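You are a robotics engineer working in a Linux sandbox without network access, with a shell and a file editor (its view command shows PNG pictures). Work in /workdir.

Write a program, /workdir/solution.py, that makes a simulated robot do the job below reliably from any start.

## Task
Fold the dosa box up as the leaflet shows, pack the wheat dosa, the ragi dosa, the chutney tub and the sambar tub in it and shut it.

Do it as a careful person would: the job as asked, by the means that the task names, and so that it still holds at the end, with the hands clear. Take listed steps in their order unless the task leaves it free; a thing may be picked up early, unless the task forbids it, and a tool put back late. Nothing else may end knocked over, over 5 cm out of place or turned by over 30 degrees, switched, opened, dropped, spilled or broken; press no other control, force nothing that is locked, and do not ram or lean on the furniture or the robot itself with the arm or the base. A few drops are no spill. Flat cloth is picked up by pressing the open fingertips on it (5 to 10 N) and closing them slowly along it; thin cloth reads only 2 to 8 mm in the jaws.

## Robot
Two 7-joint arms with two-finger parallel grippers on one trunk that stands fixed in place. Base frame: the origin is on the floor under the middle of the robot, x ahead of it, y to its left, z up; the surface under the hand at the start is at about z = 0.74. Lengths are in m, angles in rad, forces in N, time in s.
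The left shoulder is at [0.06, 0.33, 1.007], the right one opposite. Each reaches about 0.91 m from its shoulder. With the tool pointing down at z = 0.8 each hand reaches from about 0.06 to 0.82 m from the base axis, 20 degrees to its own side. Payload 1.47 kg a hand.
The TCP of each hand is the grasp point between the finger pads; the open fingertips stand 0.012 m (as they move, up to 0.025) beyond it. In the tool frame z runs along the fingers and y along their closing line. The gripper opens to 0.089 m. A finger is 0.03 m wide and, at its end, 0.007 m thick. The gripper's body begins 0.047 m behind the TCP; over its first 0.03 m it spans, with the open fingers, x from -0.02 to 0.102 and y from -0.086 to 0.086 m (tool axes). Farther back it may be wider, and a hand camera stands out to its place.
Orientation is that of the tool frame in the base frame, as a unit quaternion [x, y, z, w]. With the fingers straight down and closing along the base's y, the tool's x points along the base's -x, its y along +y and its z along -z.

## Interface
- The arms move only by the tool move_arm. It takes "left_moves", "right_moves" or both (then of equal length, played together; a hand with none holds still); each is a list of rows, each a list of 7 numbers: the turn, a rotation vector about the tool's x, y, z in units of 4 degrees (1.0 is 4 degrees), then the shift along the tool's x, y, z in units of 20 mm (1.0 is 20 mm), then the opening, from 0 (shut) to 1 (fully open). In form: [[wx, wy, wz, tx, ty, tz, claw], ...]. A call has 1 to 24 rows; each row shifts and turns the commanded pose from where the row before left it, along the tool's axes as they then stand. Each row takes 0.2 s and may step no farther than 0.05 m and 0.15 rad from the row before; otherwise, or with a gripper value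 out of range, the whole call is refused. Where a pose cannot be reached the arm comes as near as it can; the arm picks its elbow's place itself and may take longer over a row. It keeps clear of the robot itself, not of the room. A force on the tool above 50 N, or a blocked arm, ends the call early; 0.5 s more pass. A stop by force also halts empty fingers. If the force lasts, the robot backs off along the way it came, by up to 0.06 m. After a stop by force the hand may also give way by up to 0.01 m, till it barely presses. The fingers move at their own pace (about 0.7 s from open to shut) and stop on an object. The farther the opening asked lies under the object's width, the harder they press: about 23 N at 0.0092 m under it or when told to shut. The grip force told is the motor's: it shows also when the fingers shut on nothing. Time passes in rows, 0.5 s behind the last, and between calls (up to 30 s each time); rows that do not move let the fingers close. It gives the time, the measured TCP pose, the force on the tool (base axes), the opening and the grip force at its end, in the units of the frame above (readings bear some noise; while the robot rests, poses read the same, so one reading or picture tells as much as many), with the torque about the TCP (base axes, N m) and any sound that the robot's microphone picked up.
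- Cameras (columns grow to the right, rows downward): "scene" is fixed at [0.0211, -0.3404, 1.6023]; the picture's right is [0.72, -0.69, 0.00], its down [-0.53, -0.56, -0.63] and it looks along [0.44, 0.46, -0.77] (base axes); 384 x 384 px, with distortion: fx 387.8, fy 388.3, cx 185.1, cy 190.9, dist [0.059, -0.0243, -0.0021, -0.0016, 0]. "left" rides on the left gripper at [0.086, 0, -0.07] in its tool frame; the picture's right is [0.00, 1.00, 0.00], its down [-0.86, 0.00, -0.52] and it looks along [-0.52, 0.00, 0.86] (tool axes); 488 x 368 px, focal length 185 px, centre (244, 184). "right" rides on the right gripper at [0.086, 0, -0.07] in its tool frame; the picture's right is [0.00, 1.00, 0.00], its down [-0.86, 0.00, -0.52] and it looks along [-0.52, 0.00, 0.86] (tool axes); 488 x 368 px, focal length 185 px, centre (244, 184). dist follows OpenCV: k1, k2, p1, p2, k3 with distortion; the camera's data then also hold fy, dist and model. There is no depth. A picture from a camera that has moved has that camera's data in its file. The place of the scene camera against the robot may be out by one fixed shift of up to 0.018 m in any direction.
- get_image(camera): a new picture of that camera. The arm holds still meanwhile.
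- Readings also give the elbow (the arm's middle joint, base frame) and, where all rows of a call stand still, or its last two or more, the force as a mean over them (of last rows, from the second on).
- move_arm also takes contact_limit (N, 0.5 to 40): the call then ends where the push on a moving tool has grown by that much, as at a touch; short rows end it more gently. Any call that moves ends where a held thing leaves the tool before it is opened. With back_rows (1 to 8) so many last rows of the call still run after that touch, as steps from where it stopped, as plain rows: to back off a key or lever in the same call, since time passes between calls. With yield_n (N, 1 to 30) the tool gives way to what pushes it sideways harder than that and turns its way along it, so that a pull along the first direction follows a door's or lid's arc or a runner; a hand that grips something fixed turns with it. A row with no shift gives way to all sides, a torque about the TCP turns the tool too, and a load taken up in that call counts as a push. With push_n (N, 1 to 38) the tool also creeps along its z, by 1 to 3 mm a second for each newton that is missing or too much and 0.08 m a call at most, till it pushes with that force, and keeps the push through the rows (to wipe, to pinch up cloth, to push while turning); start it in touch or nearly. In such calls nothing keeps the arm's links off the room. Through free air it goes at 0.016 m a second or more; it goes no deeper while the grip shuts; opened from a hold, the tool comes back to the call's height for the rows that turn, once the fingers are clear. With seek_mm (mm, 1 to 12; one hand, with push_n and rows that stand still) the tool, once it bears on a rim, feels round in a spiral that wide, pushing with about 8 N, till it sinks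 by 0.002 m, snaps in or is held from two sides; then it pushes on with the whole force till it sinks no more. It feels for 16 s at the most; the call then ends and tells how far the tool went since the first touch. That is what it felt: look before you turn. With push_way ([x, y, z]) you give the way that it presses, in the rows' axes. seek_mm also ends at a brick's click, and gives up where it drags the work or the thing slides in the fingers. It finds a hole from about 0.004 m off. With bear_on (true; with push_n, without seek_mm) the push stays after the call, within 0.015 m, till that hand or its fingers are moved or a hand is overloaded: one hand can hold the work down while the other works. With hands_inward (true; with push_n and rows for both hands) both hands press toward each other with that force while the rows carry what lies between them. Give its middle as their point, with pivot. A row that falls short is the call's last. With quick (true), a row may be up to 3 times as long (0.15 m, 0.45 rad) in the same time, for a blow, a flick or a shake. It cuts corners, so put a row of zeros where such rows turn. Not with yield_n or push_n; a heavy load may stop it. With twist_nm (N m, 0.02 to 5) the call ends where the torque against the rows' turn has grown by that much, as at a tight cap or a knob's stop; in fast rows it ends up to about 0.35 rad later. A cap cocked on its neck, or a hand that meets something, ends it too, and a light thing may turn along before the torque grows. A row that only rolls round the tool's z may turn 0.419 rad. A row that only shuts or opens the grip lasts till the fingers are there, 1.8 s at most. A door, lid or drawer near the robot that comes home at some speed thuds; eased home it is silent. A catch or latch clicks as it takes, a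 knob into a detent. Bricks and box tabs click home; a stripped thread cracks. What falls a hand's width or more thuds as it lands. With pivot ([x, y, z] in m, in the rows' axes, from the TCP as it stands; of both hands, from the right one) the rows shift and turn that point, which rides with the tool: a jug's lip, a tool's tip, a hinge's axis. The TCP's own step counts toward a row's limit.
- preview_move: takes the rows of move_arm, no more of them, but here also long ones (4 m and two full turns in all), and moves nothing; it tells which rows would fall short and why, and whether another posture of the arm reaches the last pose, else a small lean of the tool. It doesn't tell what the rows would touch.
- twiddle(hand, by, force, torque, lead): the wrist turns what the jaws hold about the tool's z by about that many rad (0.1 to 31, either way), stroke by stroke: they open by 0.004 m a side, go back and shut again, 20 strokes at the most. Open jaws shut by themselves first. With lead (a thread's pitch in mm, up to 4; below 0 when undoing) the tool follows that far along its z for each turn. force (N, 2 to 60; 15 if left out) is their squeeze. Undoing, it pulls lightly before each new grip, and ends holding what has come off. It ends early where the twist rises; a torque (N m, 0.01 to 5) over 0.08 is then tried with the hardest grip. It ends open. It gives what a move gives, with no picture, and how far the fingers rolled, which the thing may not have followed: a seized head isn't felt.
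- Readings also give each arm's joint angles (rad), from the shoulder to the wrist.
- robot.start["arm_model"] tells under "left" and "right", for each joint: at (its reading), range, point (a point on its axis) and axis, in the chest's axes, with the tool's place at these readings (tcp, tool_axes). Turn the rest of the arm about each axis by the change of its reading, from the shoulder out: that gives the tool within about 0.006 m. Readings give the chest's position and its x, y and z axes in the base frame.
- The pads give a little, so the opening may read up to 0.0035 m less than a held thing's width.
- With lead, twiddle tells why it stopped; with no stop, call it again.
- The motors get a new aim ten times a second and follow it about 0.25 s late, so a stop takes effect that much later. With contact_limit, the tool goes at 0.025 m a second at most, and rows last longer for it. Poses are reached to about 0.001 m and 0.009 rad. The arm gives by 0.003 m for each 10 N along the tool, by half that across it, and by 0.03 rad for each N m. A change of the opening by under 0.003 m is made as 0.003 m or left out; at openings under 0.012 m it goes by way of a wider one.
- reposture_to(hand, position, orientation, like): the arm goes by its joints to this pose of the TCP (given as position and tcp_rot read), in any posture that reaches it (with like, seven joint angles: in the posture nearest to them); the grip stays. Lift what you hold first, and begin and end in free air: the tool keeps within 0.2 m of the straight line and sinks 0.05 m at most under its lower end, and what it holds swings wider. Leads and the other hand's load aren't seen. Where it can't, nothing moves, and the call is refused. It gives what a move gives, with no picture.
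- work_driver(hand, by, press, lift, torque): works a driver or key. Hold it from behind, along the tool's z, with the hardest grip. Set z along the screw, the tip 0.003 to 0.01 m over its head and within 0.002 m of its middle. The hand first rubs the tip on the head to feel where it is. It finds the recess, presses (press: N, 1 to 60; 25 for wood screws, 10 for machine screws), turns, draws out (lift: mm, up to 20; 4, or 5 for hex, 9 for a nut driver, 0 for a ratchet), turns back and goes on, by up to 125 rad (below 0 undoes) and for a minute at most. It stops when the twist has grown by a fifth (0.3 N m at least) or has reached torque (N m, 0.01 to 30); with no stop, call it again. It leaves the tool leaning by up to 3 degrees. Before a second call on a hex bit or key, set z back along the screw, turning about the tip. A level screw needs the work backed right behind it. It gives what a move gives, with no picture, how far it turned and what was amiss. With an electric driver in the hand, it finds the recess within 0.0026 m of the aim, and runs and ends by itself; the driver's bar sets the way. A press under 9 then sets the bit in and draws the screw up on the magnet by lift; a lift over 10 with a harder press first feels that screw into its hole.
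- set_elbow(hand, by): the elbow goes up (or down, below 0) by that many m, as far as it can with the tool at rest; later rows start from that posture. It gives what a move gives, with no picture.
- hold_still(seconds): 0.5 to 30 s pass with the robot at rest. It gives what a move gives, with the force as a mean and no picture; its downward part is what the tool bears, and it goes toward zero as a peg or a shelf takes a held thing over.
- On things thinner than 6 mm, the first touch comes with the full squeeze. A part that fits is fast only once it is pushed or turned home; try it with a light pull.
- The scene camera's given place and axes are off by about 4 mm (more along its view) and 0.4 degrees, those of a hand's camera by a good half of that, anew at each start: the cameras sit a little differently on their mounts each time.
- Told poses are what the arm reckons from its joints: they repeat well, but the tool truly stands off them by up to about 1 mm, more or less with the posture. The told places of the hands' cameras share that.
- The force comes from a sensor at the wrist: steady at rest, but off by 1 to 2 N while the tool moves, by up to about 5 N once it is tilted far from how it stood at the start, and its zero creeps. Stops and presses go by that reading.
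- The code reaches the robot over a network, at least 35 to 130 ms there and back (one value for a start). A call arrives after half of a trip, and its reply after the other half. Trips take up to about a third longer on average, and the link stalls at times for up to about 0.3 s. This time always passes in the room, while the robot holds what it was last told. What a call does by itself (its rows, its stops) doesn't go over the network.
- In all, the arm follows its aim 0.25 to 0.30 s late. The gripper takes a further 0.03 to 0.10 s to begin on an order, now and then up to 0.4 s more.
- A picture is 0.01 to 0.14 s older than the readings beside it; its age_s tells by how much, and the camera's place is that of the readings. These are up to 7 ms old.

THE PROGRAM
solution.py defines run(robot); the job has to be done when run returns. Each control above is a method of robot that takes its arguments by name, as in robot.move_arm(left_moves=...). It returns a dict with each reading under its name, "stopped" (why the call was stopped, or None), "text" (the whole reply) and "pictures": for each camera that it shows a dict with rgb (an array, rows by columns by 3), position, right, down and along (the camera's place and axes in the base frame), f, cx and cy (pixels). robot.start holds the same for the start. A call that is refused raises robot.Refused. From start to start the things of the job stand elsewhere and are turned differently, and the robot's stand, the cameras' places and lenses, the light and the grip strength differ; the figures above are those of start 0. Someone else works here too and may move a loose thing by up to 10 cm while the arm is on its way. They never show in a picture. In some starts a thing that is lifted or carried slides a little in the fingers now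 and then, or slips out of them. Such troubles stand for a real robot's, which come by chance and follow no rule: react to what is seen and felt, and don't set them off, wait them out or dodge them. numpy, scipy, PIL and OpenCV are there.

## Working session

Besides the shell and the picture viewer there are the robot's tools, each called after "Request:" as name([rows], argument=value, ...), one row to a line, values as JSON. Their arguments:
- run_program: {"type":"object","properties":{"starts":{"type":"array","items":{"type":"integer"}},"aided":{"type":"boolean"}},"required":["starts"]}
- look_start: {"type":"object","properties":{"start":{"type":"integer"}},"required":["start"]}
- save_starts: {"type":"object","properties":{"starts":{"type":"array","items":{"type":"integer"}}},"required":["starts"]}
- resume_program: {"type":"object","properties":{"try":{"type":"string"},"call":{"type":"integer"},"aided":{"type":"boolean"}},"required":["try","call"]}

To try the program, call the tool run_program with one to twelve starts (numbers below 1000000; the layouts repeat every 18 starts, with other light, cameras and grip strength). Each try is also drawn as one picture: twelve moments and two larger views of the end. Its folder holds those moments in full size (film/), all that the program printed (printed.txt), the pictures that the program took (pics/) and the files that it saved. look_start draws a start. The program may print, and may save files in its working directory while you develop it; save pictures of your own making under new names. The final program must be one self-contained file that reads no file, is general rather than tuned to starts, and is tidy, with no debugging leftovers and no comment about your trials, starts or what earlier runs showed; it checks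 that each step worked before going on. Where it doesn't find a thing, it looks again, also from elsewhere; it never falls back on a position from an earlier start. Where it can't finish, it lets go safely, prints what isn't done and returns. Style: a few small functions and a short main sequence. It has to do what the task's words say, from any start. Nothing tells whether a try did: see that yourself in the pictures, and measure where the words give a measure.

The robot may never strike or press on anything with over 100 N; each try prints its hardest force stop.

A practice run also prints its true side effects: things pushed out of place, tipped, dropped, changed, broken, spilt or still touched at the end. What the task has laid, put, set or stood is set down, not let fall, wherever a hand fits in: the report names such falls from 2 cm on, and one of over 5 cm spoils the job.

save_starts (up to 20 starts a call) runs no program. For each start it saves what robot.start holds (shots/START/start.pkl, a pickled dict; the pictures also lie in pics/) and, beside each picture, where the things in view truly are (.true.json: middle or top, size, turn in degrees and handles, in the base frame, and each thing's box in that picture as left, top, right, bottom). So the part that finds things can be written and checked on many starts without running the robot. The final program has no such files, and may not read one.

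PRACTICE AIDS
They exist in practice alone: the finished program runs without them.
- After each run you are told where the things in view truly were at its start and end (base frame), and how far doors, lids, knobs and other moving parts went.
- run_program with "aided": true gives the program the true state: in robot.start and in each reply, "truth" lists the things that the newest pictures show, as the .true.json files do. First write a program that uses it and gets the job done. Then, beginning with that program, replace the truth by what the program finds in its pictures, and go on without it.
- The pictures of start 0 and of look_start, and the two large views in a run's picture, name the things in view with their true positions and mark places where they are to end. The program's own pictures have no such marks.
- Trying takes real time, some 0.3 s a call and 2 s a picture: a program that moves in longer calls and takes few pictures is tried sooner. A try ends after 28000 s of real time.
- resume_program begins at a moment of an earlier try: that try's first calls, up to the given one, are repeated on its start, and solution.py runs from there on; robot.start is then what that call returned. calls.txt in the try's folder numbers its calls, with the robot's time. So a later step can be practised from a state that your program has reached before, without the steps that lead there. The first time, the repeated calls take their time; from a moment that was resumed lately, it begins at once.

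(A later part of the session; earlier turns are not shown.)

```bash
cd /workdir && cat src/e_moves.py
```

```text
# ---------------------------------------------------------------- the moves

class Move:
    """One piece of work: its ways, the working hand's chief poses in each, and how it is performed.

    Its doubts are lists of the folds that it may leave behind; one of each list is picked by looking.
    """

    ways, helps, doubts, hands, tried = [None], [], [], list(HALVES), ()
    firm = np.inf  # how far from its shoulder the other hand can give its aid

    def rate(self, margin, arm, way):
        """A margin as it counts: no more than plenty, and less for a way that has been tried before."""
        return np.minimum(margin, 2 * AMPLE) - 0.008 * ((arm, way) in self.tried)

    def leeway(self, cell, places, how):
        return np.inf

    def first(self, box):
        """The moves that have to be made before this one."""
        return []

    def outcome(self, box):
        """The box as it should be afterwards."""
        return box

    def done(self, box):
        return True


def fits_beside(box, pose):
    """Whether the hand's body is clear of the box."""
    return gap(np.c_[pose.p + Chain.HAND[1:, :3] @ pose.R.T, Chain.HAND[1:, 3]], box.balls()) > -0.005


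class Held(Move):
    """A move for which the other hand presses the card onto the table at one of some spots."""

    push, firm = np.zeros(3), 0.73

    def hold_at(self, *spots):
        self.helps = list(product(spots, range(0, 360, 45)))

    def helping(self, box, aid):
        spot, toward = aid
        R = box.attitude(toward, toward, 15)
        return [tips_at(box.at(*spot, CARD + 0.006), R, 0.0)]

    def admits(self, box, aid):
        return fits_beside(box, *self.helping(box, aid))

    def brace(self, arm, box, aid):
        arm.go(*self.helping(box, aid))
        arm.bear(box.R @ self.push)


class Fork:
    """Poses of open fingers whose narrow sides face a crease: r runs outward from it, z up from the table."""

    WIDTH = 0.05

    def __init__(self, box, name, inward, along):
        panel = PANELS[name]
        self.out, self.along = box.R @ heading(panel.out), box.R @ heading(panel.out + 90)
        self.o = box.at(*panel.hinge, 0) + along * self.along
        self.R, self.side = box.attitude(panel.out + 180 * inward), 1 if inward else -1

    def pose(self, r, z, finger=0, roll=0.0, yaw=0.0):
        across = finger * (self.WIDTH / 2 + 0.0025)
        return tips_at(self.o + r * self.out + across * self.along + z * Z, rot(Z, yaw) @ rot(self.out, roll) @ self.R,
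                       self.WIDTH, 0.015 * self.side, across * np.sign(self.along @ self.R[:, 1]))

    def arc(self, radius, deg):
        """Against the outer face of the panel, which stands at this angle."""
        return self.pose(radius * cos(deg) + CARD / 2 * sin(deg), CARD / 2 * (1 - cos(deg)) + radius * sin(deg))

    def offset(self, arm, *place):
        return arm.pose().p - self.pose(*place).p


def press_edge(arm, fork, length, first, push):
    """Feel for the table beside a panel, then press one finger on the panel's edge; gives how far out that was."""
    arm.go(fork.pose(length + 0.009, 0.005, *first))
    arm.sync()
    arm.run(fork.pose(length + 0.009, -0.004, *first), step=0.001, contact_limit=3)
    floor = fork.offset(arm, length + 0.009, 0, *first)[2]
    if floor > 0.002:
        raise Trouble("the fingers did not come down on the table")
    arm.sync()
    rises = 0.0003 * push["push_n"] * max((arm.aim.p - arm.chain.shoulder) @ fork.out, 0)  # as the arm gives
    fork.o = fork.o + (floor - rises) * Z
    arm.go(fork.pose(length + 0.009, 0.0002 + rises, *first), fork.pose(length + 0.002, 0.0002 + rises, *first))
    arm.go(fork.pose(length + 0.002, 0.0002, *first), STAY, STAY, **push)
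    for _ in range(5):
        felt = fork.offset(arm, length, 0, *first) @ fork.out
        if felt < -0.008:
            break
        if arm.force() @ fork.out > 0.75 * push["push_n"]:
            return felt
        arm.go(STAY, STAY, STAY, **push)
    raise Trouble("the finger missed the card's edge")


def lift_edge(arm, fork, length, force, rise):
    """Raise a flat panel: one finger presses on its edge and rises, then the other takes over from lower down."""
    roll, yaw = np.degrees(np.array([rise, 0.0035]) / (fork.WIDTH + 0.005))
    push = dict(push_n=force, push_way=[fork.side, 0, 0])
    felt = press_edge(arm, fork, length, (1, 0, yaw), push)

    def out(z):
        return 0.002 + np.sqrt(length ** 2 - z ** 2)

    arm.go(*[fork.pose(out(rise * t), 0.0002 + 1.06 * rise * t, 1, roll * t, yaw)
             for t in (0.05, 0.15, 0.3, 0.5, 0.75, 1)], **push)
    arm.go(*[fork.pose(out(rise), 0.0002 + 1.06 * rise, 1, roll, yaw * t) for t in (0.5, 0)],
           *[fork.pose(out(rise), 0.0008, -1, roll, -yaw * t) for t in (0.3, 0.6, 1)], **push)
    heights = rise + (length * sin(48) - rise) * np.linspace(0, 1, 8 + int(length / 0.018))[1:] ** (1 + 1.6 * length)
    arm.go(*[fork.pose(out(z), z - rise + 0.0008, -1, roll * max(0, 1 - k / 3), -yaw * np.clip(2 - k / 3, 0, 1))
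             for k, z in enumerate(heights, 1)], **push)
    arm.sync()
    fork.o = fork.o + felt * fork.out


class Crease(Held):
    """Raise a panel and bend it so far past its angle that it springs back to it."""

    def __init__(self, name, length, force, peak, dwell, rest, spots, shifts=(0,)):
        self.name, self.length, self.force, self.peak, self.dwell, self.rest = name, length, force, peak, dwell, rest
        self.ways = [(inward, along) for along in shifts for inward in (False, True)]
        self.push = -4 * heading(PANELS[name].out)
        self.doubts = [[{name: a} for a in np.arange(0, 115, 2.5)]]
        self.hold_at(*spots)

    def first(self, box):
        return [Tip(*Tip.BACK)] if PANELS[self.name].parent == "lid" and box.folds["base"] < 12 else []

    def poses(self, box, how):
        fork = Fork(box, self.name, *how)
        return [fork.pose(self.length + 0.009, 0.005), fork.arc(self.length - 0.01, self.peak)]

    def perform(self, arm, box, how):
        fork, radius, angle = Fork(box, self.name, *how), self.length - 0.0095, box.folds.get(self.name, 0)
        if angle < 40:
            lift_edge(arm, fork, self.length, self.force, 0.005 if self.length < 0.06 else 0.01)
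        else:
            arm.go(fork.pose(self.length + 0.009, 0.03), fork.arc(radius, min(angle - 15, 50)), step=0.02)
        way = [fork.arc(radius, a) for a in np.linspace(65, self.peak, 2 + int((self.peak - 65) / 20))]
        arm.go(*way, step=0.008)
        arm.wait(self.dwell)
        arm.go(*way[::-1], fork.pose(self.length, self.length + 0.01), step=0.02)

    def outcome(self, box):
        ears = {name: -16 for name, panel in PANELS.items() if panel.parent == self.name and "ear" in name}
        return box.folded({self.name: self.rest, **ears})

    def done(self, box):
        return box.folds[self.name] > self.rest - 10


class Ears(Held):
    """Swing a standing side's two ears in with the shut fingers, then set the side upright again."""

    def __init__(self, half):
        self.g, self.half, self.peaks = HALVES[half], half, {"front": 145, "back": 145}
        self.ways = [self.g * camera for camera in (90, 45, 135, 0, 180, -90, -45, -135)]
        self.doubts = [[{f"{half} {ear} ear": a} for a in np.arange(-20, 125, 3.5)] for ear in self.peaks]
        self.hold_at(*[(u, -0.045 * self.g) for u in (0, 0.04, -0.04)])

    def against(self, box, camera, spot, normal, lean_to=0, lean=0):
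        """The shut fingertips beside a spot of the card that faces this way."""
        block = attitude(camera)
        aside = block @ (np.tanh(4 * normal @ block) * [0.015, 0.0065, 0])
        return tips_at(box.at(*(spot + CARD / 2 * normal + aside)), box.attitude(camera, lean_to, lean), 0.0)

    def ear(self, box, camera, end, deg, z=0.01):
        mirror = np.array([end, self.g, 1])
        spot = np.array([0.0833, 0.1022, z]) + 0.036 * heading(-deg)
        return self.against(box, camera, mirror * spot, mirror * heading(90 - deg), 90 - 90 * end, 6)

    def poses(self, box, camera):
        return [self.ear(box, camera, end, deg, z) for end in (-1, 1)
                for deg, z in ((-40, 0.075), (-40, 0.01), (145, 0.01), (60, 0.075))]

    def perform(self, arm, box, camera):
        for ear, peak in self.peaks.items():
            def at(deg, z=0.01):
                return self.ear(box, camera, 1 if ear == "back" else -1, deg, z)
            arm.go(at(-40, 0.075), at(-40), step=0.03)
            arm.go(*map(at, (-15, 10, 35, 60, 75, 90, 105, 120, 133, peak)), step=0.01)
            arm.wait(4)
            arm.go(*map(at, (120, 105, 90, 75, 65)), at(60, 0.075), step=0.02)
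        way = [self.against(box, camera, np.array([0, self.g * (0.1 + r), z]), self.g * Y)
               for r, z in ((0.025, 0.075), (0.025, 0.035), (0.01, 0.035), (0, 0.035))]
        arm.go(*way[:3])
        arm.run(way[3], step=0.003, contact_limit=3)
        arm.go(*way[1::-1])

    def outcome(self, box):
        return box.folded({f"{self.half} {ear} ear": 83 for ear in self.peaks})

    def done(self, box):
        self.peaks = {ear: peak for ear, peak in self.peaks.items() if box.folds[f"{self.half} {ear} ear"] < 74}
        return not self.peaks


class Roll(Held):
    """Push the raised front wall upright, roll the inner wall down behind it and press its tabs home."""

    STRIP = ("front wall", "wall top", "inner wall")
    OVER = ((92, 62, 0), (66, 70, 0), (40, 86, 0), (8, 93, 0), (-10, 92, 0), (-23, 85, 0), (-25, 72, 0), (-27, 52, 0),
            (-26, 52, 42), (-27, 44, 38), (-26, 36, 33))
    ROUND = ((-30, 75, 70), (-30, 36, 70), (-67.5, 40, 70), (-67.5, 49, 70), (-27, 49, 30))  # if it is curled already
    ASTRIDE = ((-24, 70, 34), (-24, 40, 34))  # if it is down already
    DOWN = ((-26, 28, 29), (-27, 17, 29), (-28, 10, 30))

    ways, push = [90, -90], 2 * X

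    def __init__(self):
        curls = [(a, *curl) for a in range(12, 64, 3) for curl in ((0, 0), (54, 24), (54, 55))]
        self.doubts = [[dict(zip(self.STRIP, angles)) for angles in [*curls, (90, 90, 90)]]]
        self.hold_at((0.035, -0.035), (0.035, 0.035), (0.05, 0))

    def finger(self, box, camera, r, z, w, v=0.0):
        """The inner fingertip r outside the front crease and z over the table, at the opening w; all in mm."""
        return tips_at(box.at(-END - (r + w / 2) / 1000, v, z / 1000), box.attitude(camera), w / 1000)

    def poses(self, box, camera):
        return [self.finger(box, camera, *spot) for spot in (self.OVER[0], self.OVER[7], self.DOWN[-1])]

    def perform(self, arm, box, camera):
        def at(*spot):
            return self.finger(box, camera, *spot)

        curl = box.folds.get("inner wall", 0)
        way = [at(*spot) for spot in (*(self.OVER if curl < 40 else self.ROUND if curl < 80 else self.ASTRIDE), *self.DOWN)]
        arm.go(Pose(w=way[0].w), way[0])
        arm.go(*way[1:-6], step=0.008)
        arm.go(*way[1:][-6:], step=0.003)
        self.squeeze(arm, box, at)
        arm.go(Pose(w=0.04))
        arm.go(at(-23, 70, 40))
        for v in (0, 0.05, -0.05):
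            arm.go(at(-3.5, 70, 0, v), STAY, STAY, at(-3.5, 57, 0, v))
            if not arm.run(at(-3.5, 44, 0, v), contact_limit=5):
                raise Trouble("the front wall sprang back")
            arm.go(*[STAY] * 6, push_n=25)
            arm.sync()
            if arm.readings["clicks"] >= 2:
                return
            arm.go(at(-3.5, 70, 0, v))
        raise Trouble("the tabs did not click home")

    def squeeze(self, arm, box, at):
        """Pinch the two walls together in several bites, lifting the tabs over the base."""
        for _ in range(8):
            w = 1000 * arm.pose().w
            if w < 10.1:
                break
            bite = [at(5.5 - less, z, less)._replace(w=max(less / 1000 - 0.01, 0))
                    for less, z in np.linspace((w - 2, 7.5), (max(w - 12, 9), 14), 6)]
            if arm.run(at(-w, 7, w + 2.5), STAY) or arm.run(*bite, STAY):
                arm.other.sync()
                arm.other.bear(box.R @ self.push)
        if arm.pose().w > 0.0115:
            raise Trouble("the inner wall does not come down")

    def outcome(self, box):
        return box.folded(dict.fromkeys([*self.STRIP, "left side", "right side", "left front ear", "right front ear"], 90))

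    def done(self, box):
        return min(box.folds[name] for name in self.STRIP) > 80


def pinch(box, how, lean, tipped, w, back=0.0):
    """The fingers round a side wall of the tray, which is tipped backward by an angle."""
    g, camera = how
    turn, hinge = rot(box.R[:, 1], tipped), box.at(END, 0, CARD / 2)
    p, R, _ = tips_at(box.at(0.02 * lean / 45, g * SIDE, 0.019), box.attitude(camera, 180, lean), 0.0)
    return Pose(hinge + turn @ (p - back * R[:, 2] - hinge), turn @ R, w)


def grasp_wall(arm, open_pose):
    arm.go(open_pose, step=0.02)
    arm.go(Pose(w=0.0015))
    if not 0.001 < arm.pose().w < 0.006:
        raise Trouble("the fingers did not get hold of the side wall")


class Slide(Move):
    """Take the box by a standing side and slide it to another place."""

    def __init__(self, box, goal):
        self.goal = goal
        self.ways = [(g, camera) for half, g in HALVES.items() for camera in (0, 180)
                     if box.folds.get(half + " side", 0) > 70]

    def poses(self, box, how):
        tipped = box.folds.get("base", 0)
        return [pinch(Box(place), how, tipped, tipped, 0.035) for place in np.linspace(box.place, self.goal, 4)]

    def perform(self, arm, box, how):
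        way = self.poses(box, how)
        grasp_wall(arm, way[0])
        arm.go(*[pose._replace(w=None) for pose in way[1:]], STAY, step=0.015)
        arm.go(Pose(w=0.035))

    def outcome(self, box):
        return Box(self.goal, box.folds)


class Tip(Move):
    """Take the tray by a side and turn it about the back wall's crease, while the lid lies on the table."""

    BACK = (91, 40)  # up to the back wall, then down to where the crease bears the tray

    ways = [(-1, 0), (1, 0)]
    doubts = [[{"base": a * lid_down, "back wall": a} for a in np.arange(0, 60, 2) for lid_down in (0, 1)]]

    def __init__(self, *angles):
        self.angles = angles

    def poses(self, box, how):
        start = box.folds.get("base", 0)
        return [pinch(box, how, 45, start, 0.035, 0.05), *[pinch(box, how, 45, a, 0.035) for a in (start, *self.angles)]]

    def perform(self, arm, box, how):
        near, around = self.poses(box, how)[:2]
        arm.go(near)
        grasp_wall(arm, around)
        for start, end in zip((box.folds.get("base", 0), *self.angles), self.angles):
            arm.go(*[pinch(box, how, 45, a, None) for a in np.linspace(start, end, 2 + int(abs(end - start) / 7))[1:]])
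            arm.wait(7 if end > start else 2)
        arm.go(Pose(w=0.035))
        arm.go(pinch(box, how, 45, self.angles[-1], 0.035, 0.05))

    def outcome(self, box):
        if self.angles[-1]:
            return box.folded({"base": 36, "back wall": 36})
        return box.folded({"base": 0, "back wall": box.folds["back wall"] - 3, "lid": -1})

    def done(self, box):
        return box.folds["back wall"] > 12 and (box.folds["base"] > 12) == (self.angles[-1] > 0)


def on_lid(box, phi, a):
    """A point of the lid's outer face, a from its crease, when lid and back wall together are turned by phi."""
    wall = min(90, phi - np.interp(phi, (35, 95), (0, 7)))
    return box.at(END + WALL * cos(wall) + a * cos(phi) + CARD / 2 * sin(phi), 0,
                  CARD / 2 + WALL * sin(wall) + a * sin(phi) - CARD / 2 * cos(phi))


class Shut(Move):
    """One hand swings the lid over and backs the back wall; the other stops the box and guides the flap in."""

    ways, helps = [90, -90], [180, 0]
    doubts = [[{"back wall": a, "lid": b} for a in (*range(24, 60, 4), 89) for b in range(-4, 100, 4) if a < 80 or b > 60]]

    def forward(self, box, R):
        """Which way the tool's y runs toward the box's front."""
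        return -np.sign(R[:, 1] @ box.R[:, 0])

    def ridge(self, box, camera, phi, away=0.0):
        """The shut fingers' back against the ridge between lid and flap."""
        lean, up = np.interp(phi, (21, 41), (12, 22)), np.interp(phi, (21, 41), (0.03, 0.02))
        R = box.attitude(camera, 0, lean)
        return tips_at(on_lid(box, phi, 0.164) + away * box.R[:, 0] + up * R[:, 2], R, 0.0,
                       y=self.forward(box, R) * (0.0055 + 0.2 * up))

    def face(self, box, camera, phi, a, lean, w):
        """The front fingertip on the lid."""
        R = box.attitude(camera, 0, lean)
        edge = w / 2 + 0.0055 * np.clip((180 - phi - lean) / 10, 0, 1)
        return tips_at(on_lid(box, phi, a), R, w, y=self.forward(box, R) * edge)

    def clamp(self, box, camera, ajar, w, behind):
        """The rear fingertip behind the back wall, the front one on the lid."""
        depth = 0.0065 * cos(ajar) + CARD / 2 - (0.0055 + behind) * sin(ajar)
        R = box.attitude(camera, 0, ajar + np.degrees(np.arcsin(depth / w)))
        return tips_at(box.at(0.088 + behind, 0, 0.043), R, w, y=-self.forward(box, R) * w / 2)

    def stop(self, box, camera, u, z):
        return tips_at(box.at(u - 0.015, 0, z), box.attitude(camera), 0.0)

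    def poses(self, box, camera):
        return [self.ridge(box, camera, box.folds["back wall"], 0.03), self.face(box, camera, 95, 0.143, 22, 0.0),
                self.face(box, camera, 122, 0.115, 22, 0.088), self.clamp(box, camera, 0, 0.074, 0)]

    def helping(self, box, camera):
        return [self.stop(box, camera, u, z) for u, z in ((-0.097, 0.035), (-0.118, 0.068))]

    def admits(self, box, camera):
        return True

    def brace(self, arm, box, camera):
        self.camera = camera
        arm.go(self.stop(box, camera, -0.097, 0.035), self.stop(box, camera, -0.089, 0.035), step=0.02)

    def perform(self, arm, box, camera):
        def guide(*spots, step=0.005):
            arm.other.go(*[self.stop(box, self.camera, *spot) for spot in spots], STAY, step=step)

        start = box.folds["back wall"] + box.folds["lid"]
        arm.go(self.ridge(box, camera, start, 0.03))
        arm.go(*[self.ridge(box, camera, phi) for phi in np.linspace(start, 70, 8)],
               *[self.face(box, camera, phi, 0.143, 22, 0.0) for phi in (82, 95)], step=0.02)
        arm.go(self.face(box, camera, 108, 0.135, 22, 0.088), self.face(box, camera, 122, 0.115, 22, 0.088), step=0.008)
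        guide((-0.1, 0.045), (-0.118, 0.068), step=0.04)
        arm.go(*[self.face(box, camera, *spot, 0.088) for spot in ((132, 0.1, 20), (144, 0.085, 18), (154, 0.074, 18))],
               self.clamp(box, camera, 19, 0.088, 0.009), step=0.008)
        box = Box(box.place - 0.004 * box.R[:, 0])
        arm.go(self.clamp(box, camera, 17.5, 0.074, 0), STAY, step=0.0015)
        guide((-0.105, 0.062), (-0.095, 0.06), (-0.085, 0.056), (-0.0755, 0.054))
        arm.go(self.clamp(box, camera, 8, 0.074, 0), STAY, step=0.002)
        guide((-0.09, 0.055), (-0.11, 0.07))
        arm.go(self.clamp(box, camera, -3, 0.074, 0), STAY, STAY, step=0.002)
        arm.by(box.R @ [0.005, 0, 0.02], step=0.02)

    def outcome(self, box):
        shut = dict.fromkeys(["left back ear", "right back ear", "left wing", "right wing", "flap"], 90)
        return Box(box.place - 0.005 * box.R[:, 0], {**box.folds, **shut, "back wall": 89, "lid": 91})

    def done(self, box):
        return box.folds["lid"] > 85


def holding(food, point, camera, lean_to=0.0, lean=0.0):
    """The open fingers round a food whose underside is at this point."""
    tips = point + (0.004 + 0.02 * sin(lean)) * Z
    return tips_at(tips, attitude(camera, lean_to, lean), food.width)._replace(w=food.width + 0.019)


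def footprint(food, point, turn):
    """Balls that cover a food as it is seen from above."""
    middles = point + np.outer(np.linspace(-0.5, 0.5, 9) * (food.length - food.width), heading(turn))
    return np.c_[middles * LEVEL, np.full(9, food.width / 2)]


def fingerprints(pose):
    """Balls that cover the fingertips as they are seen from above."""
    p, R, w = pose
    tips = np.array([p + R @ [x, k * (w / 2 + 0.004), tip(w)] for x in (-0.011, 0, 0.011) for k in (-1, 1)])
    return np.c_[tips * LEVEL, np.full(6, 0.004)]


class Lay(Move):
    """Set the foods down in the tray, coming from the board's side and with the camera away from the lid."""

    ways = [-90, -135, 180, 135, 90]

    def __init__(self, arm):
        self.hands = [arm.side]

    def leeway(self, cell, places, toward):
        return np.sum((cell.room.board_middle - places)[:, :2] * rot(Z, places[:, 2] + toward)[:, :2, 0], 1) - 0.27

    def poses(self, box, toward):
        spots = [0.19 * heading(toward) + Carry.HEIGHT * Z, *[(*food.spot, CARD) for food in FOODS.values()]]
        return [holding(FOODS["wheat dosa"], box.at(*spot), box.place[2] + 180) for spot in spots]


class Carry(Move):
    """Take a food and carry it, a little over the walls' height and round the lid, to over its spot in the tray."""

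    HEIGHT, OVER = 0.068, 0.055  # of the food's underside on its way; of the hand over its grip, for a last look
    SLACK = list(product((0.0095, 0.004), repeat=2))  # between the food and each open finger

    def __init__(self, arm, box, name, seen):
        self.hands, self.food, (self.point, turn) = [arm.side], FOODS[name], seen[name]
        x, y, _ = arm.chain.shoulder - self.point
        self.lean = np.degrees(np.arctan2(y, x)), np.interp(np.hypot(x, y), (0.66, 0.76), (0, 18))  # to reach far
        walls = [(x, y, 0, 0.009) for x, y, z in box.rim() if 0.01 < z - TABLE < 0.06]
        others = [footprint(FOODS[other], *seen[other]) for other in seen if other != name]
        self.near = np.concatenate([walls, *others, *arm.bumps])
        long = self.food.length > self.food.width
        grips = [max([(camera, slack) for slack in self.SLACK], key=lambda grip: self.room(box, *grip))
                 for camera in (turn + np.array([0, 180]) if long else box.place[2] + np.arange(0, 360, 30))]
        enough = max(self.room(box, *grip) for grip in grips) - 0.002
        ways = [((box.place[2] + 180 - grip[0]) % 360 - back, *grip) for grip in grips for back in (0, 360)
                if self.room(box, *grip) > enough]
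        self.ways = sorted([way for way in ways if abs(way[0]) < 300], key=lambda way: abs(way[0]))

    def around(self, camera, slack):
        middle = self.point + (slack[0] - slack[1]) / 2 * heading(camera + 90)
        return holding(self.food, middle, camera, *self.lean)._replace(w=self.food.width + sum(slack))

    def room(self, box, camera, slack):
        """How clear the open hand is of the box and the other food, as far as that matters; tight counts less."""
        pose = self.around(camera, slack)
        return min(gap(fingerprints(pose), self.near), 0.004) + 0.3 * sum(slack) + 0.02 * fits_beside(box, pose)

    def poses(self, box, how):
        turn, camera, slack = how
        around, spot, (u, v, _) = self.around(camera, slack), self.food.spot, (self.point - box.o) @ box.R
        round_lid = u > 0.03 and not in_tray(box, self.point)
        wide = np.copysign(0.19, v)
        via = [(u / 2 if abs(v) > 0.19 else u, wide), (0, wide)] if round_lid else np.linspace((u, v), spot, 4)[1:3]
        return [around, around._replace(p=around.p + (TABLE + self.HEIGHT - self.point[2]) * Z)] + [
            holding(self.food, box.at(*place, self.HEIGHT), camera + share * turn)
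            for place, share in zip([*via, spot], (0.5, 1, 1))]

    def grasp(self, arm, around):
        """Feel down round the food and close the fingers in small steps, no further than it takes to hold it."""
        arm.go(around._replace(p=around.p + self.OVER * Z))
        if arm.run(around, step=0.003, contact_limit=3.5):
            arm.bumps.append(fingerprints(around))
            raise Trouble("the fingers came down on something")
        for w in np.arange(self.food.width + 0.0033, self.food.width - 0.012, -0.0031):
            arm.go(Pose(w=w), STAY)
            if arm.read("gripper_force") > self.food.grip:
                return
        raise Trouble("the fingers found nothing to hold")


def set_down(arm, pose):
    """Lower what the hand holds till it stands, and let go of it."""
    arm.run(Pose(pose.p + min(0.028, arm.aim.p[2] - pose.p[2]) * Z, pose.R), step=0.025)
    arm.run(Pose(pose.p - 0.001 * Z), step=0.003, contact_limit=2.5)
    arm.run(Pose(w=arm.aim.w + 0.012))


def put_back(arm, way):
    """Go back as far as the hand has come on its way, and set the food down where it was."""
    def gone(pose):
        return np.linalg.norm((pose.p - way[0].p) * LEVEL)

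    arm.run(*[Pose(pose.p + 0.015 * Z, pose.R) for pose in way[:0:-1] if gone(pose) < gone(arm.aim) - 0.005], step=0.025)
    set_down(arm, way[0])
```

```bash
cd /workdir && cat src/z_dev.py && cat dev/off.py && sed -n '/#324 /,/#383/p' runs/059_start181/log.txt | cut -c1-260
```

```text
# ================================================================ development hooks (not in the final program)
import pickle, base64, time, traceback, zlib
np.set_printoptions(suppress=True, linewidth=200, precision=4)
STD = ("time", "left_", "right_", "chest", "stops so far", "taken", "left joints allow", "right joints allow")
LOG, PICS = [], []


import builtins
TAIL = []


def print(*a):
    text = " ".join(map(str, a))
    with open("log.txt", "a") as f:
        f.write(text + "\n")
    if not text.startswith("      #"):
        TAIL.append(text)


class Spy:
    def __init__(self, robot, start, n):
        self.robot, self.start, self.n, self.Refused, self.t = robot, start, n, robot.Refused, 0
        self.last = dict(start)

    def __getattr__(self, name):
        def call(**kw):
            try:
                r = getattr(self.robot, name)(**kw)
            except self.Refused as e:
                self.n += 1
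                print("   #%d REFUSED %s %s %s" % (self.n, name, str(e)[:300], kw if name != "move_arm" else ""))
                raise
            self.n += 1
            self.last.update(r)
            self.t = self.last.get("time", 0)
            odd = [l for l in r["text"].split("\n") if l and not l.startswith(STD) and "as much as was asked" not in l]
            if odd and name != "get_image":
                print("   #%d" % self.n, " | ".join(odd)[:230])
            if name == "move_arm":
                for s in HALVES:
                    if s + "_moves" in kw and CELL:
                        b = CELL[0].box
                        print("      #%d %s" % (self.n, s[0]), np.round((np.array(r[s + "_position"]) - b.o) @ b.R * 1000, 1), np.round(np.array(r[s + "_ft_force"]) @ b.R, 1), "w %.1f" % (r[s + "_grip_width"] * 1000), "g %.1f" % r[s + "_gripper_force"], "o", np.round(np.array(r[("left" if s == "right" else "right") + "_ft_force"]) @ b.R))
            if name == "get_image":
                PICS.append(dict(n=self.n, side=kw["camera"], picture=r["pictures"][kw["camera"]], truth=things(r),
                                 readings={k: v for k, v in self.last.items() if k not in ("pictures", "truth", "text")}))
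            return r
        return call


def things(r):
    t = r.get("truth") or []
    t = t["things"] if isinstance(t, dict) else t
    return {x["name"].replace("dosa box ", "").replace("lid ", ""): x for x in t}


def short(name):
    return "".join(w[0] for w in name.split()) if name != "base" else "TIP"


def true_box(box, pics):
    T = {}
    for p in pics:
        T.update(p["truth"])
    folds = {k: v["now"] for k, v in T.items() if "now" in v}
    if "dosa box" not in T:
        return None, folds
    b = T["dosa box"]
    if b["tilt"] > 3 and "lid" not in T:
        return None, folds
    if b["tilt"] > 3:
        ax = T["lid"]["axis"]
        yaw = np.degrees(np.arctan2(ax[1], ax[0])) + 90
        place = np.array(T["lid"]["pivot"]) - 0.1345 * heading(yaw)
        folds["base"] = b["tilt"]
    else:
        yaw, place = b["yaw"] + 90, np.array(b["centre"])
        far = [T[k]["pivot"] for k in ("flap", "wall top") if k in T and abs(T[k]["pivot"][2] - 0.7415) < 0.002]
        if far:
            d = (np.array(far[0]) - place)[:2]
            a = np.degrees(np.arctan2(d[1], d[0]))
            yaw += (a - yaw + 90) % 180 - 90
    return np.r_[place[:2], box.place[2] + (yaw - box.place[2] + 180) % 360 - 180], folds


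def report(cell, tag, pics):
    b = cell.box
    place, folds = true_box(b, pics)
    err = "" if place is None else "err %s" % np.round(np.r_[(np.r_[(b.place - place)[:2], 0] @ b.R)[:2] * 1000, (b.place - place)[2]], 1)
    names = [k for k in PANELS if b.folds.get(k, 0) or abs(folds.get(k, 0)) > 1.5]
    print("  #%d t%.0f %s (%.3f %.3f %.1f) %s " % (SPY[0].n, SPY[0].t, tag, *b.place, err) + " ".join(
        "%s %.0f%s" % (short(k), b.folds.get(k, 0), "/%.0f" % folds[k] if k in folds else "") for k in names))
    if CHEAT and place is not None:
        cell.box = Box(place, {**b.folds, **{k: a + 0.01 for k, a in folds.items() if b.folds.get(k, 0) % 90 or abs(a - b.folds.get(k, 0)) > 6}})


def watched(f, tag):
    def g(cell, *a, **kw):
        k, prior, t0 = len(PICS), cell.box, time.process_time()
        entry = dict(tag=tag, prior=(prior.place, prior.folds), doubts=a[1] if tag == "track" and len(a) > 1 else a[0] if tag == "survey" and a else [],
                     mounts={arm.side: arm.mount.copy() for arm in cell.arms})
        try:
            out = f(cell, *a, **kw)
        except Trouble as e:
            print("   !!", tag, e)
            out = None
            if not (CHEAT and tag == "track"):
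                raise
        finally:
            entry.update(pics=list(range(k, len(PICS))), post=(cell.box.place, cell.box.folds))
            LOG.append(entry)
            report(cell, "%s[%d]" % (tag, len(LOG) - 1), PICS[k:])
        if CHEAT and tag == "track":
            return np.linalg.norm((cell.box.place - prior.place) * [1, 1, 0.003])
        return out
    return g


def told(f):
    def g(cell, move):
        out = f(cell, move)
        print(" > %s %s: %s %s aid %s  (#%d)" % (type(move).__name__, getattr(move, "name", getattr(move, "half", getattr(move, "goal", ""))), out[0].side, out[1], out[2], SPY[0].n))
        return out
    return g


def spied(f):
    def g(cell, view, food):
        out = f(cell, view, food)
        name = [k for k in FOODS if FOODS[k] is food][0]
        t = PICS[-1]["truth"].get(name)
        LOG.append(dict(tag="food", name=name, pics=[len(PICS) - 1], mounts={arm.side: arm.mount.copy() for arm in cell.arms}, prior=(cell.box.place, cell.box.folds)))
        print("  #%d food[%d] %s" % (SPY[0].n, len(LOG) - 1, name), out and (np.round(out[0], 3), round(out[1])), "true", t and (t["centre"], t["yaw"], t["tilt"]))
        if CHEAT:
            return t and (np.r_[t["centre"][:2], t["foot_top_z"][0] + 0.0003], t["yaw"])
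        return out
    return g


spot_food = spied(spot_food)
track, survey, take_up = watched(track, "track"), watched(survey, "survey"), told(take_up)
STEPS["find the blank"] = watched(get_bearings, "bearings")
SPY, CELL = [], []


def state_of(cell):
    return dict(n=SPY[0].n, box=(cell.box.place, cell.box.folds), room=cell.room and vars(cell.room),
                arms=[(a.mount, a.aim.w) for a in cell.arms], white=[a.white for a in cell.arms], start={k: SPY[0].start[k] for k in ("arm_model", "chest axes", "chest position")})


def run(robot):
    saved = pickle.loads(zlib.decompress(base64.b64decode(STATE))) if STATE else None
    SPY[:] = [Spy(robot, {**robot.start, **(saved["start"] if saved else {})}, saved["n"] if saved else 0)]
    cell = Cell(SPY[0])
    CELL[:] = [cell]
    del LOG[:], PICS[:]
    if saved:
        cell.box = Box(*saved["box"])
        cell.room = Room.__new__(Room)
        vars(cell.room).update(saved["room"])
        vars(cell.room).setdefault("things", np.minimum(cell.room.board, cell.room.tall))
        for a, (mount, w) in zip(cell.arms, saved["arms"]):
            a.mount, a.aim = mount, a.aim._replace(w=w)
        for a, white in zip(cell.arms, saved.get('white', ())):
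            a.white = white
    states = {}
    try:
        if 'script' in globals():
            script(cell)
        for k, (what, step) in enumerate(STEPS.items()):
            if FIRST <= k <= LAST:
                states[k] = state_of(cell)
                print("== %d %s (#%d t%.0f)" % (k, what, SPY[0].n, SPY[0].t))
                step(cell)
        states[LAST + 1] = state_of(cell)
        print("== finished (#%d t%.0f)" % (SPY[0].n, SPY[0].t), "mounts", [np.round(a.mount * 1000, 1) for a in cell.arms])
    except (Trouble, robot.Refused) as e:
        print("STOPPED:", e)
        try:
            let_go(cell)
        except Exception as e:
            print("let_go failed", e)
    except Exception:
        print(traceback.format_exc())
    finally:
        builtins.print("\n".join([t[:90] for t in TAIL if t.startswith(("Trying", "   !!"))][:5] + [TAIL[-1][-600:]]))
        for p in PICS:
            p["picture"] = {**p["picture"], "rgb": cv2.imencode(".png", np.asarray(p["picture"]["rgb"]))[1]}
        pickle.dump(dict(log=LOG, pics=PICS, states=states, start={k: v for k, v in SPY[0].start.items() if k not in ("pictures",)}), open("log.pkl", "wb"))
"""offline helpers: run the program's vision on saved pictures"""
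import json,pickle,glob,sys,time
for _f in sorted(glob.glob('/workdir/src/[a-m]_*.py')): exec(open(_f).read())
np.set_printoptions(suppress=True,linewidth=160)
class FakeRobot:
    class Refused(Exception): pass
    def __init__(self,start): self.start=start
    def get_image(self,camera): return {'pictures':self.start['pictures'],'text':''}
def arms_of(st):
    rb=FakeRobot(st); rd=dict(st); L,R=Arm(rb,rd,'left'),Arm(rb,rd,'right'); L.other,R.other=R,L
    return L,R
def shot(k):
    st=pickle.load(open(f'/workdir/shots/{k}/start.pkl','rb'))
    T={t['name']:t for cc in ('scene','left','right') for t in json.load(open(f'/workdir/shots/{k}/pics/000_{cc}.true.json'))['things']}
    return st,T
def draw(view,box,rgb,k=2,marks=True):
    im=cv2.resize(np.ascontiguousarray(rgb[...,::-1]),None,fx=k,fy=k,interpolation=cv2.INTER_CUBIC)
    pt=lambda p:tuple(np.round((p+.5)*k-.5).astype(int).tolist())
    P=box.rim(); s=view.shows(P)
    for p in view.pixels(P)[s]: cv2.circle(im,pt(p),1,(255,0,0),-1)
    if marks:
        for p in matches(view,box,3)[2]: cv2.circle(im,pt(p),1,(0,0,255),-1)
    return im
def sheet(ims,cols,out='/tmp/m.png'):
    ims=list(ims)+[ims[0]*0]*(-len(ims)%cols)
    cv2.imwrite(out,np.vstack([np.hstack(ims[i:i+cols]) for i in range(0,len(ims),cols)]))
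def load(run):
    d=glob.glob(f'/workdir/runs/{run}')[0] if '_' in run else glob.glob(f'/workdir/runs/{run}_*')[0]
    return pickle.load(open(d+'/log.pkl','rb'))
def cell_of(L,k):
    st=L['states'][k]; c=Cell(FakeRobot({**L['start'],**st['start']}))
    c.box=Box(*st['box'])
    if st['room']: c.room=Room.__new__(Room); vars(c.room).update(st['room']); vars(c.room).setdefault('things',np.minimum(c.room.board,c.room.tall))
    for a,(m,w) in zip(c.arms,st['arms']): a.mount=m
    return c
def view_of(L,i,mounts=None):
    p=L['pics'][i]; pic={**p['picture'],'rgb':cv2.imdecode(p['picture']['rgb'],1)}
    st={**L['start'],**p['readings'],'pictures':{p['side']:pic}}
    arms=dict(zip(HALVES,arms_of(st))); a=arms[p['side']]
    if mounts: a.mount=mounts[p['side']]
    if 'white' not in L: L['white']={}
    if p['side'] not in L['white']:
        L['white'][p['side']]=None
        L['white'][p['side']]=view_of(L,[q['side'] for q in L['pics']].index(p['side'])).arm.white
    a.white=L['white'][p['side']]
    v=View(a); v.rgb=pic['rgb']; v.truth=p['truth']
    return v
def entry(L,k):
    e=L['log'][k]; return e,[view_of(L,i,e['mounts']) for i in e['pics']]
def plan_map(cell,boxes,size=2):
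    r=cell.room; im=np.full(r.board.shape+(3,),255,np.uint8); im[r.board<0]=(80,140,200); im[r.tall<0]=(90,90,90)
    im[Room.CELLS[...,0]<r.front]=(200,200,200)
    im=cv2.resize(im,None,fx=size,fy=size,interpolation=cv2.INTER_NEAREST)
    for b,col in zip(boxes,[(0,0,0),(0,0,255),(0,160,0),(255,0,0),(255,0,255)]):
        for p in b.rim():
            i,j=((p-Room.CELLS[0,0])/Room.CELL*size)[:2]; cv2.circle(im,(int(j),int(i)),0,col,-1)
    return np.ascontiguousarray(im[::-1,::-1][20*size:200*size,50*size:-50*size])
  #324 t644 track[43] (0.520 -0.107 97.6)  TIP 36 fw 90/89 wt 90/89 iw 90/90 bw 36/36 f 60 ls 90/90 lfe 90/90 lbe 85 lw 88 rs 90/89 rfe 90/90 rbe 82/84 rw 89
 > Tip : right (-1, 0) aid None  (#324)
      #325 r [  30.9 -102.7  127.9] [ 1.  -0.1  0.4] w 34.8 g 0.0 o [-0. -0. -0.]
      #326 r [  39.6 -102.2   79.1] [ 1.2 -0.5 -0.1] w 34.8 g 0.0 o [-0.  0. -0.]
      #327 r [  39.4 -102.    78.9] [ 1.1 -0.4  0.1] w 2.9 g 24.7 o [-0.  0. -1.]
      #328 r [  12.5 -110.5   61.9] [ 9.7 -2.4 33.5] w 6.5 g 27.6 o [-0.  0. -0.]
   #330 right hand out of reach, approached as far as the arm can: row 1 (row 1: the arm can't take that pose from this posture; short by 0.0 m and 0.052 rad)
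      #330 r [  13.6 -111.1   65.6] [ 1.1 -0.2  0.5] w 34.8 g 0.1 o [-0.  0. -1.]
Trying again: the right hand was held up: a row fell short
      #331 r [   3.  -100.8  130.6] [ 0.9  0.3 -0.6] w 34.8 g 0.1 o [-0.  0. -0.]
      #332 r [   2.9 -101.6  161.9] [ 0.6 -0.2 -0.1] w 34.8 g 0.1 o [-0.  0. -1.]
      #335 r [-71.9 160.4 339.8] [ 0.8 -0.1 -0.4] w 0.0 g 22.8 o [-0.  0. -0.]
  #337 t663 survey[44] (0.527 -0.114 92.2) err [-2.6 -0.3 -1.3] TIP 19/19 fw 90/89 wt 90/89 iw 90/90 bw 19 l 0/-2 f 69/64 ls 90/90 lfe 90/90 lbe 85/84 lw 89/88 rs 90 rfe 90/90 rbe 81 rw 86
      #340 r [ -2.5 101.3 159.7] [ 1.1 -0.  -0.4] w 34.8 g 0.1 o [-0.  0. -0.]
  #341 t674 track[45] (0.528 -0.118 93.3)  TIP 19 fw 90/89 wt 90/89 iw 90/90 bw 19/30 f 69 ls 90/90 lfe 90/90 lbe 84/84 lw 86 rs 90/92 rfe 90/90 rbe 79/88 rw 82
 > Tip : right (1, 0) aid None  (#341)
      #342 r [ -2.7 101.7 106.2] [ 0.9  0.2 -0.2] w 34.8 g 0.1 o [-0.  0. -1.]
      #343 r [ 19.  102.   61.2] [ 0.6  0.1 -0.3] w 34.8 g 0.2 o [-0.  0. -0.]
      #344 r [ 19.  102.1  61.3] [ 1.3 -0.3 -0.2] w 3.1 g 24.9 o [-0.  0. -0.]
      #345 r [ 3.7 99.7 42.4] [ 0.9  3.7 11.3] w 8.4 g 28.2 o [-0.  0. -1.]
   #347 right hand out of reach, approached as far as the arm can: row 1 (row 1: the arm can't take that pose from this posture; short by 0.0 m and 0.105 rad)
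      #347 r [ 4.7 96.7 48.7] [ 0.8 -0.1 -0.1] w 34.8 g 0.0 o [-0.  0. -1.]
Trying again: the right hand was held up: a row fell short
      #348 r [  2.4 102.5 147.2] [1.1 0.1 0. ] w 34.8 g 0.0 o [-0.  0. -1.]
      #351 r [-72.6 162.2 340. ] [ 0.9 -0.1 -0.3] w 0.0 g 22.6 o [-0. -0. -0.]
  #353 t692 survey[46] (0.529 -0.127 98.3) err [-1.5 -0.2  0.3] TIP 30/30 fw 90/89 wt 90/89 iw 90/90 bw 30 l 0/-2 f 63/64 ls 90/92 lfe 90/90 lbe 84/88 lw 87/88 rs 90 rfe 90/90 rbe 80 rw 85
      #356 r [  19.  -101.4  179.6] [ 1.  -0.1 -0.5] w 34.8 g 0.1 o [-0. -0. -1.]
  #357 t703 track[47] (0.527 -0.128 97.3)  TIP 28 fw 90/89 wt 90/89 iw 90/90 bw 28/32 f 63 ls 90/92 lfe 90/90 lbe 84 lw 88 rs 90/92 rfe 90/90 rbe 80/88 rw 88
 > Tip : right (-1, 0) aid None  (#357)
      #358 r [  14.8 -100.9  119.5] [ 1.  -0.2 -0.4] w 34.8 g 0.2 o [-0. -0. -0.]
      #359 r [  29.2 -102.4   71.5] [ 0.9 -0.1 -0.2] w 34.8 g 0.0 o [ 0.  0. -1.]
      #360 r [  29.2 -102.4   71.6] [ 0.9 -0.2  0. ] w 2.9 g 24.8 o [ 0.  0. -1.]
      #361 r [  11.4 -111.4   62.8] [10.2 -5.  34.7] w 6.7 g 27.8 o [ 0.  0. -0.]
      #363 r [   2.2 -104.5   40.8] [-0.6 -0.5  5.8] w 35.5 g 0.1 o [ 0. -0. -0.]
      #364 r [ -32.8 -102.    72.2] [ 1.3 -0.1  0.2] w 34.8 g 0.1 o [-0. -0. -1.]
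      #365 r [ -33.2 -101.3  159.5] [ 1.5  0.  -1. ] w 34.8 g 0.0 o [-0.  0. -1.]
  #366 t714 track[48] (0.534 -0.154 81.2)  TIP 33 fw 90/89 wt 90/92 iw 90/87 bw 33/35 l -0 f 63 ls 90/92 lfe 90/90 lbe 84 lw 89 rs 90/92 rfe 90/90 rbe 80/88 rw 88
      #367 r [ 20.7 -95.6 185.4] [ 1.1  0.2 -0.3] w 34.8 g 0.0 o [ 0. -0. -1.]
  #369 t719 track[49] (0.534 -0.154 81.0)  TIP 33 fw 90/89 wt 90/92 iw 90/87 bw 33/35 l 0 f 63 ls 90/92 lfe 90/90 lbe 84 lw 89 rs 90/92 rfe 90/90 rbe 81/88 rw 88
 > Tip : right (-1, 0) aid None  (#369)
      #370 r [  25.3 -102.3  125.1] [ 1.1  0.1 -0.1] w 34.8 g 0.0 o [ 0.  0. -0.]
      #371 r [  35.8 -102.    76.2] [ 0.8  0.  -0.4] w 34.8 g 0.1 o [-0. -0. -1.]
      #372 r [  35.6 -102.    75.8] [ 0.7  0.3 -0.4] w 2.9 g 24.9 o [ 0. -0. -0.]
      #373 r [  13.3 -106.5   60.7] [ 9.9  3.7 34.7] w 4.1 g 25.4 o [-0.  0. -0.]
      #375 r [   8.9 -111.4   59.4] [ 6.7 -4.2 31.3] w 34.8 g 0.1 o [ 0. -0. -1.]
      #376 r [ -32.4 -102.3   71.7] [ 0.9  0.1 -0.2] w 34.8 g 0.2 o [ 0.  0. -1.]
      #377 r [ -32.5 -102.   159.8] [ 0.9  0.1 -0.6] w 34.8 g 0.0 o [ 0.  0. -1.]
  #378 t731 track[50] (0.532 -0.181 79.8)  TIP 0 fw 90/89 wt 90/92 iw 90/87 bw 18/32 l -2 f 63 ls 90 lfe 90/90 lbe 84 lw 88 rs 90/92 rfe 90/90 rbe 81/88 rw 90/88
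== 3 pack the food (#378 t731)
      #381 r [-47.2 156.3 339.3] [ 1.1 -0.  -0.2] w 0.0 g 22.7 o [ 0. -0. -0.]
  #383 t740 survey[51] (0.537 -0.185 81.1)  TIP 0 fw 90/89 wt 90/92 iw 90/87 bw 17 l -1 f 66/64 ls 90/92 lfe 90/90 lbe 84/88 lw 81/88 rs 90/92 rfe 90/90 rbe 82 rw 87
```

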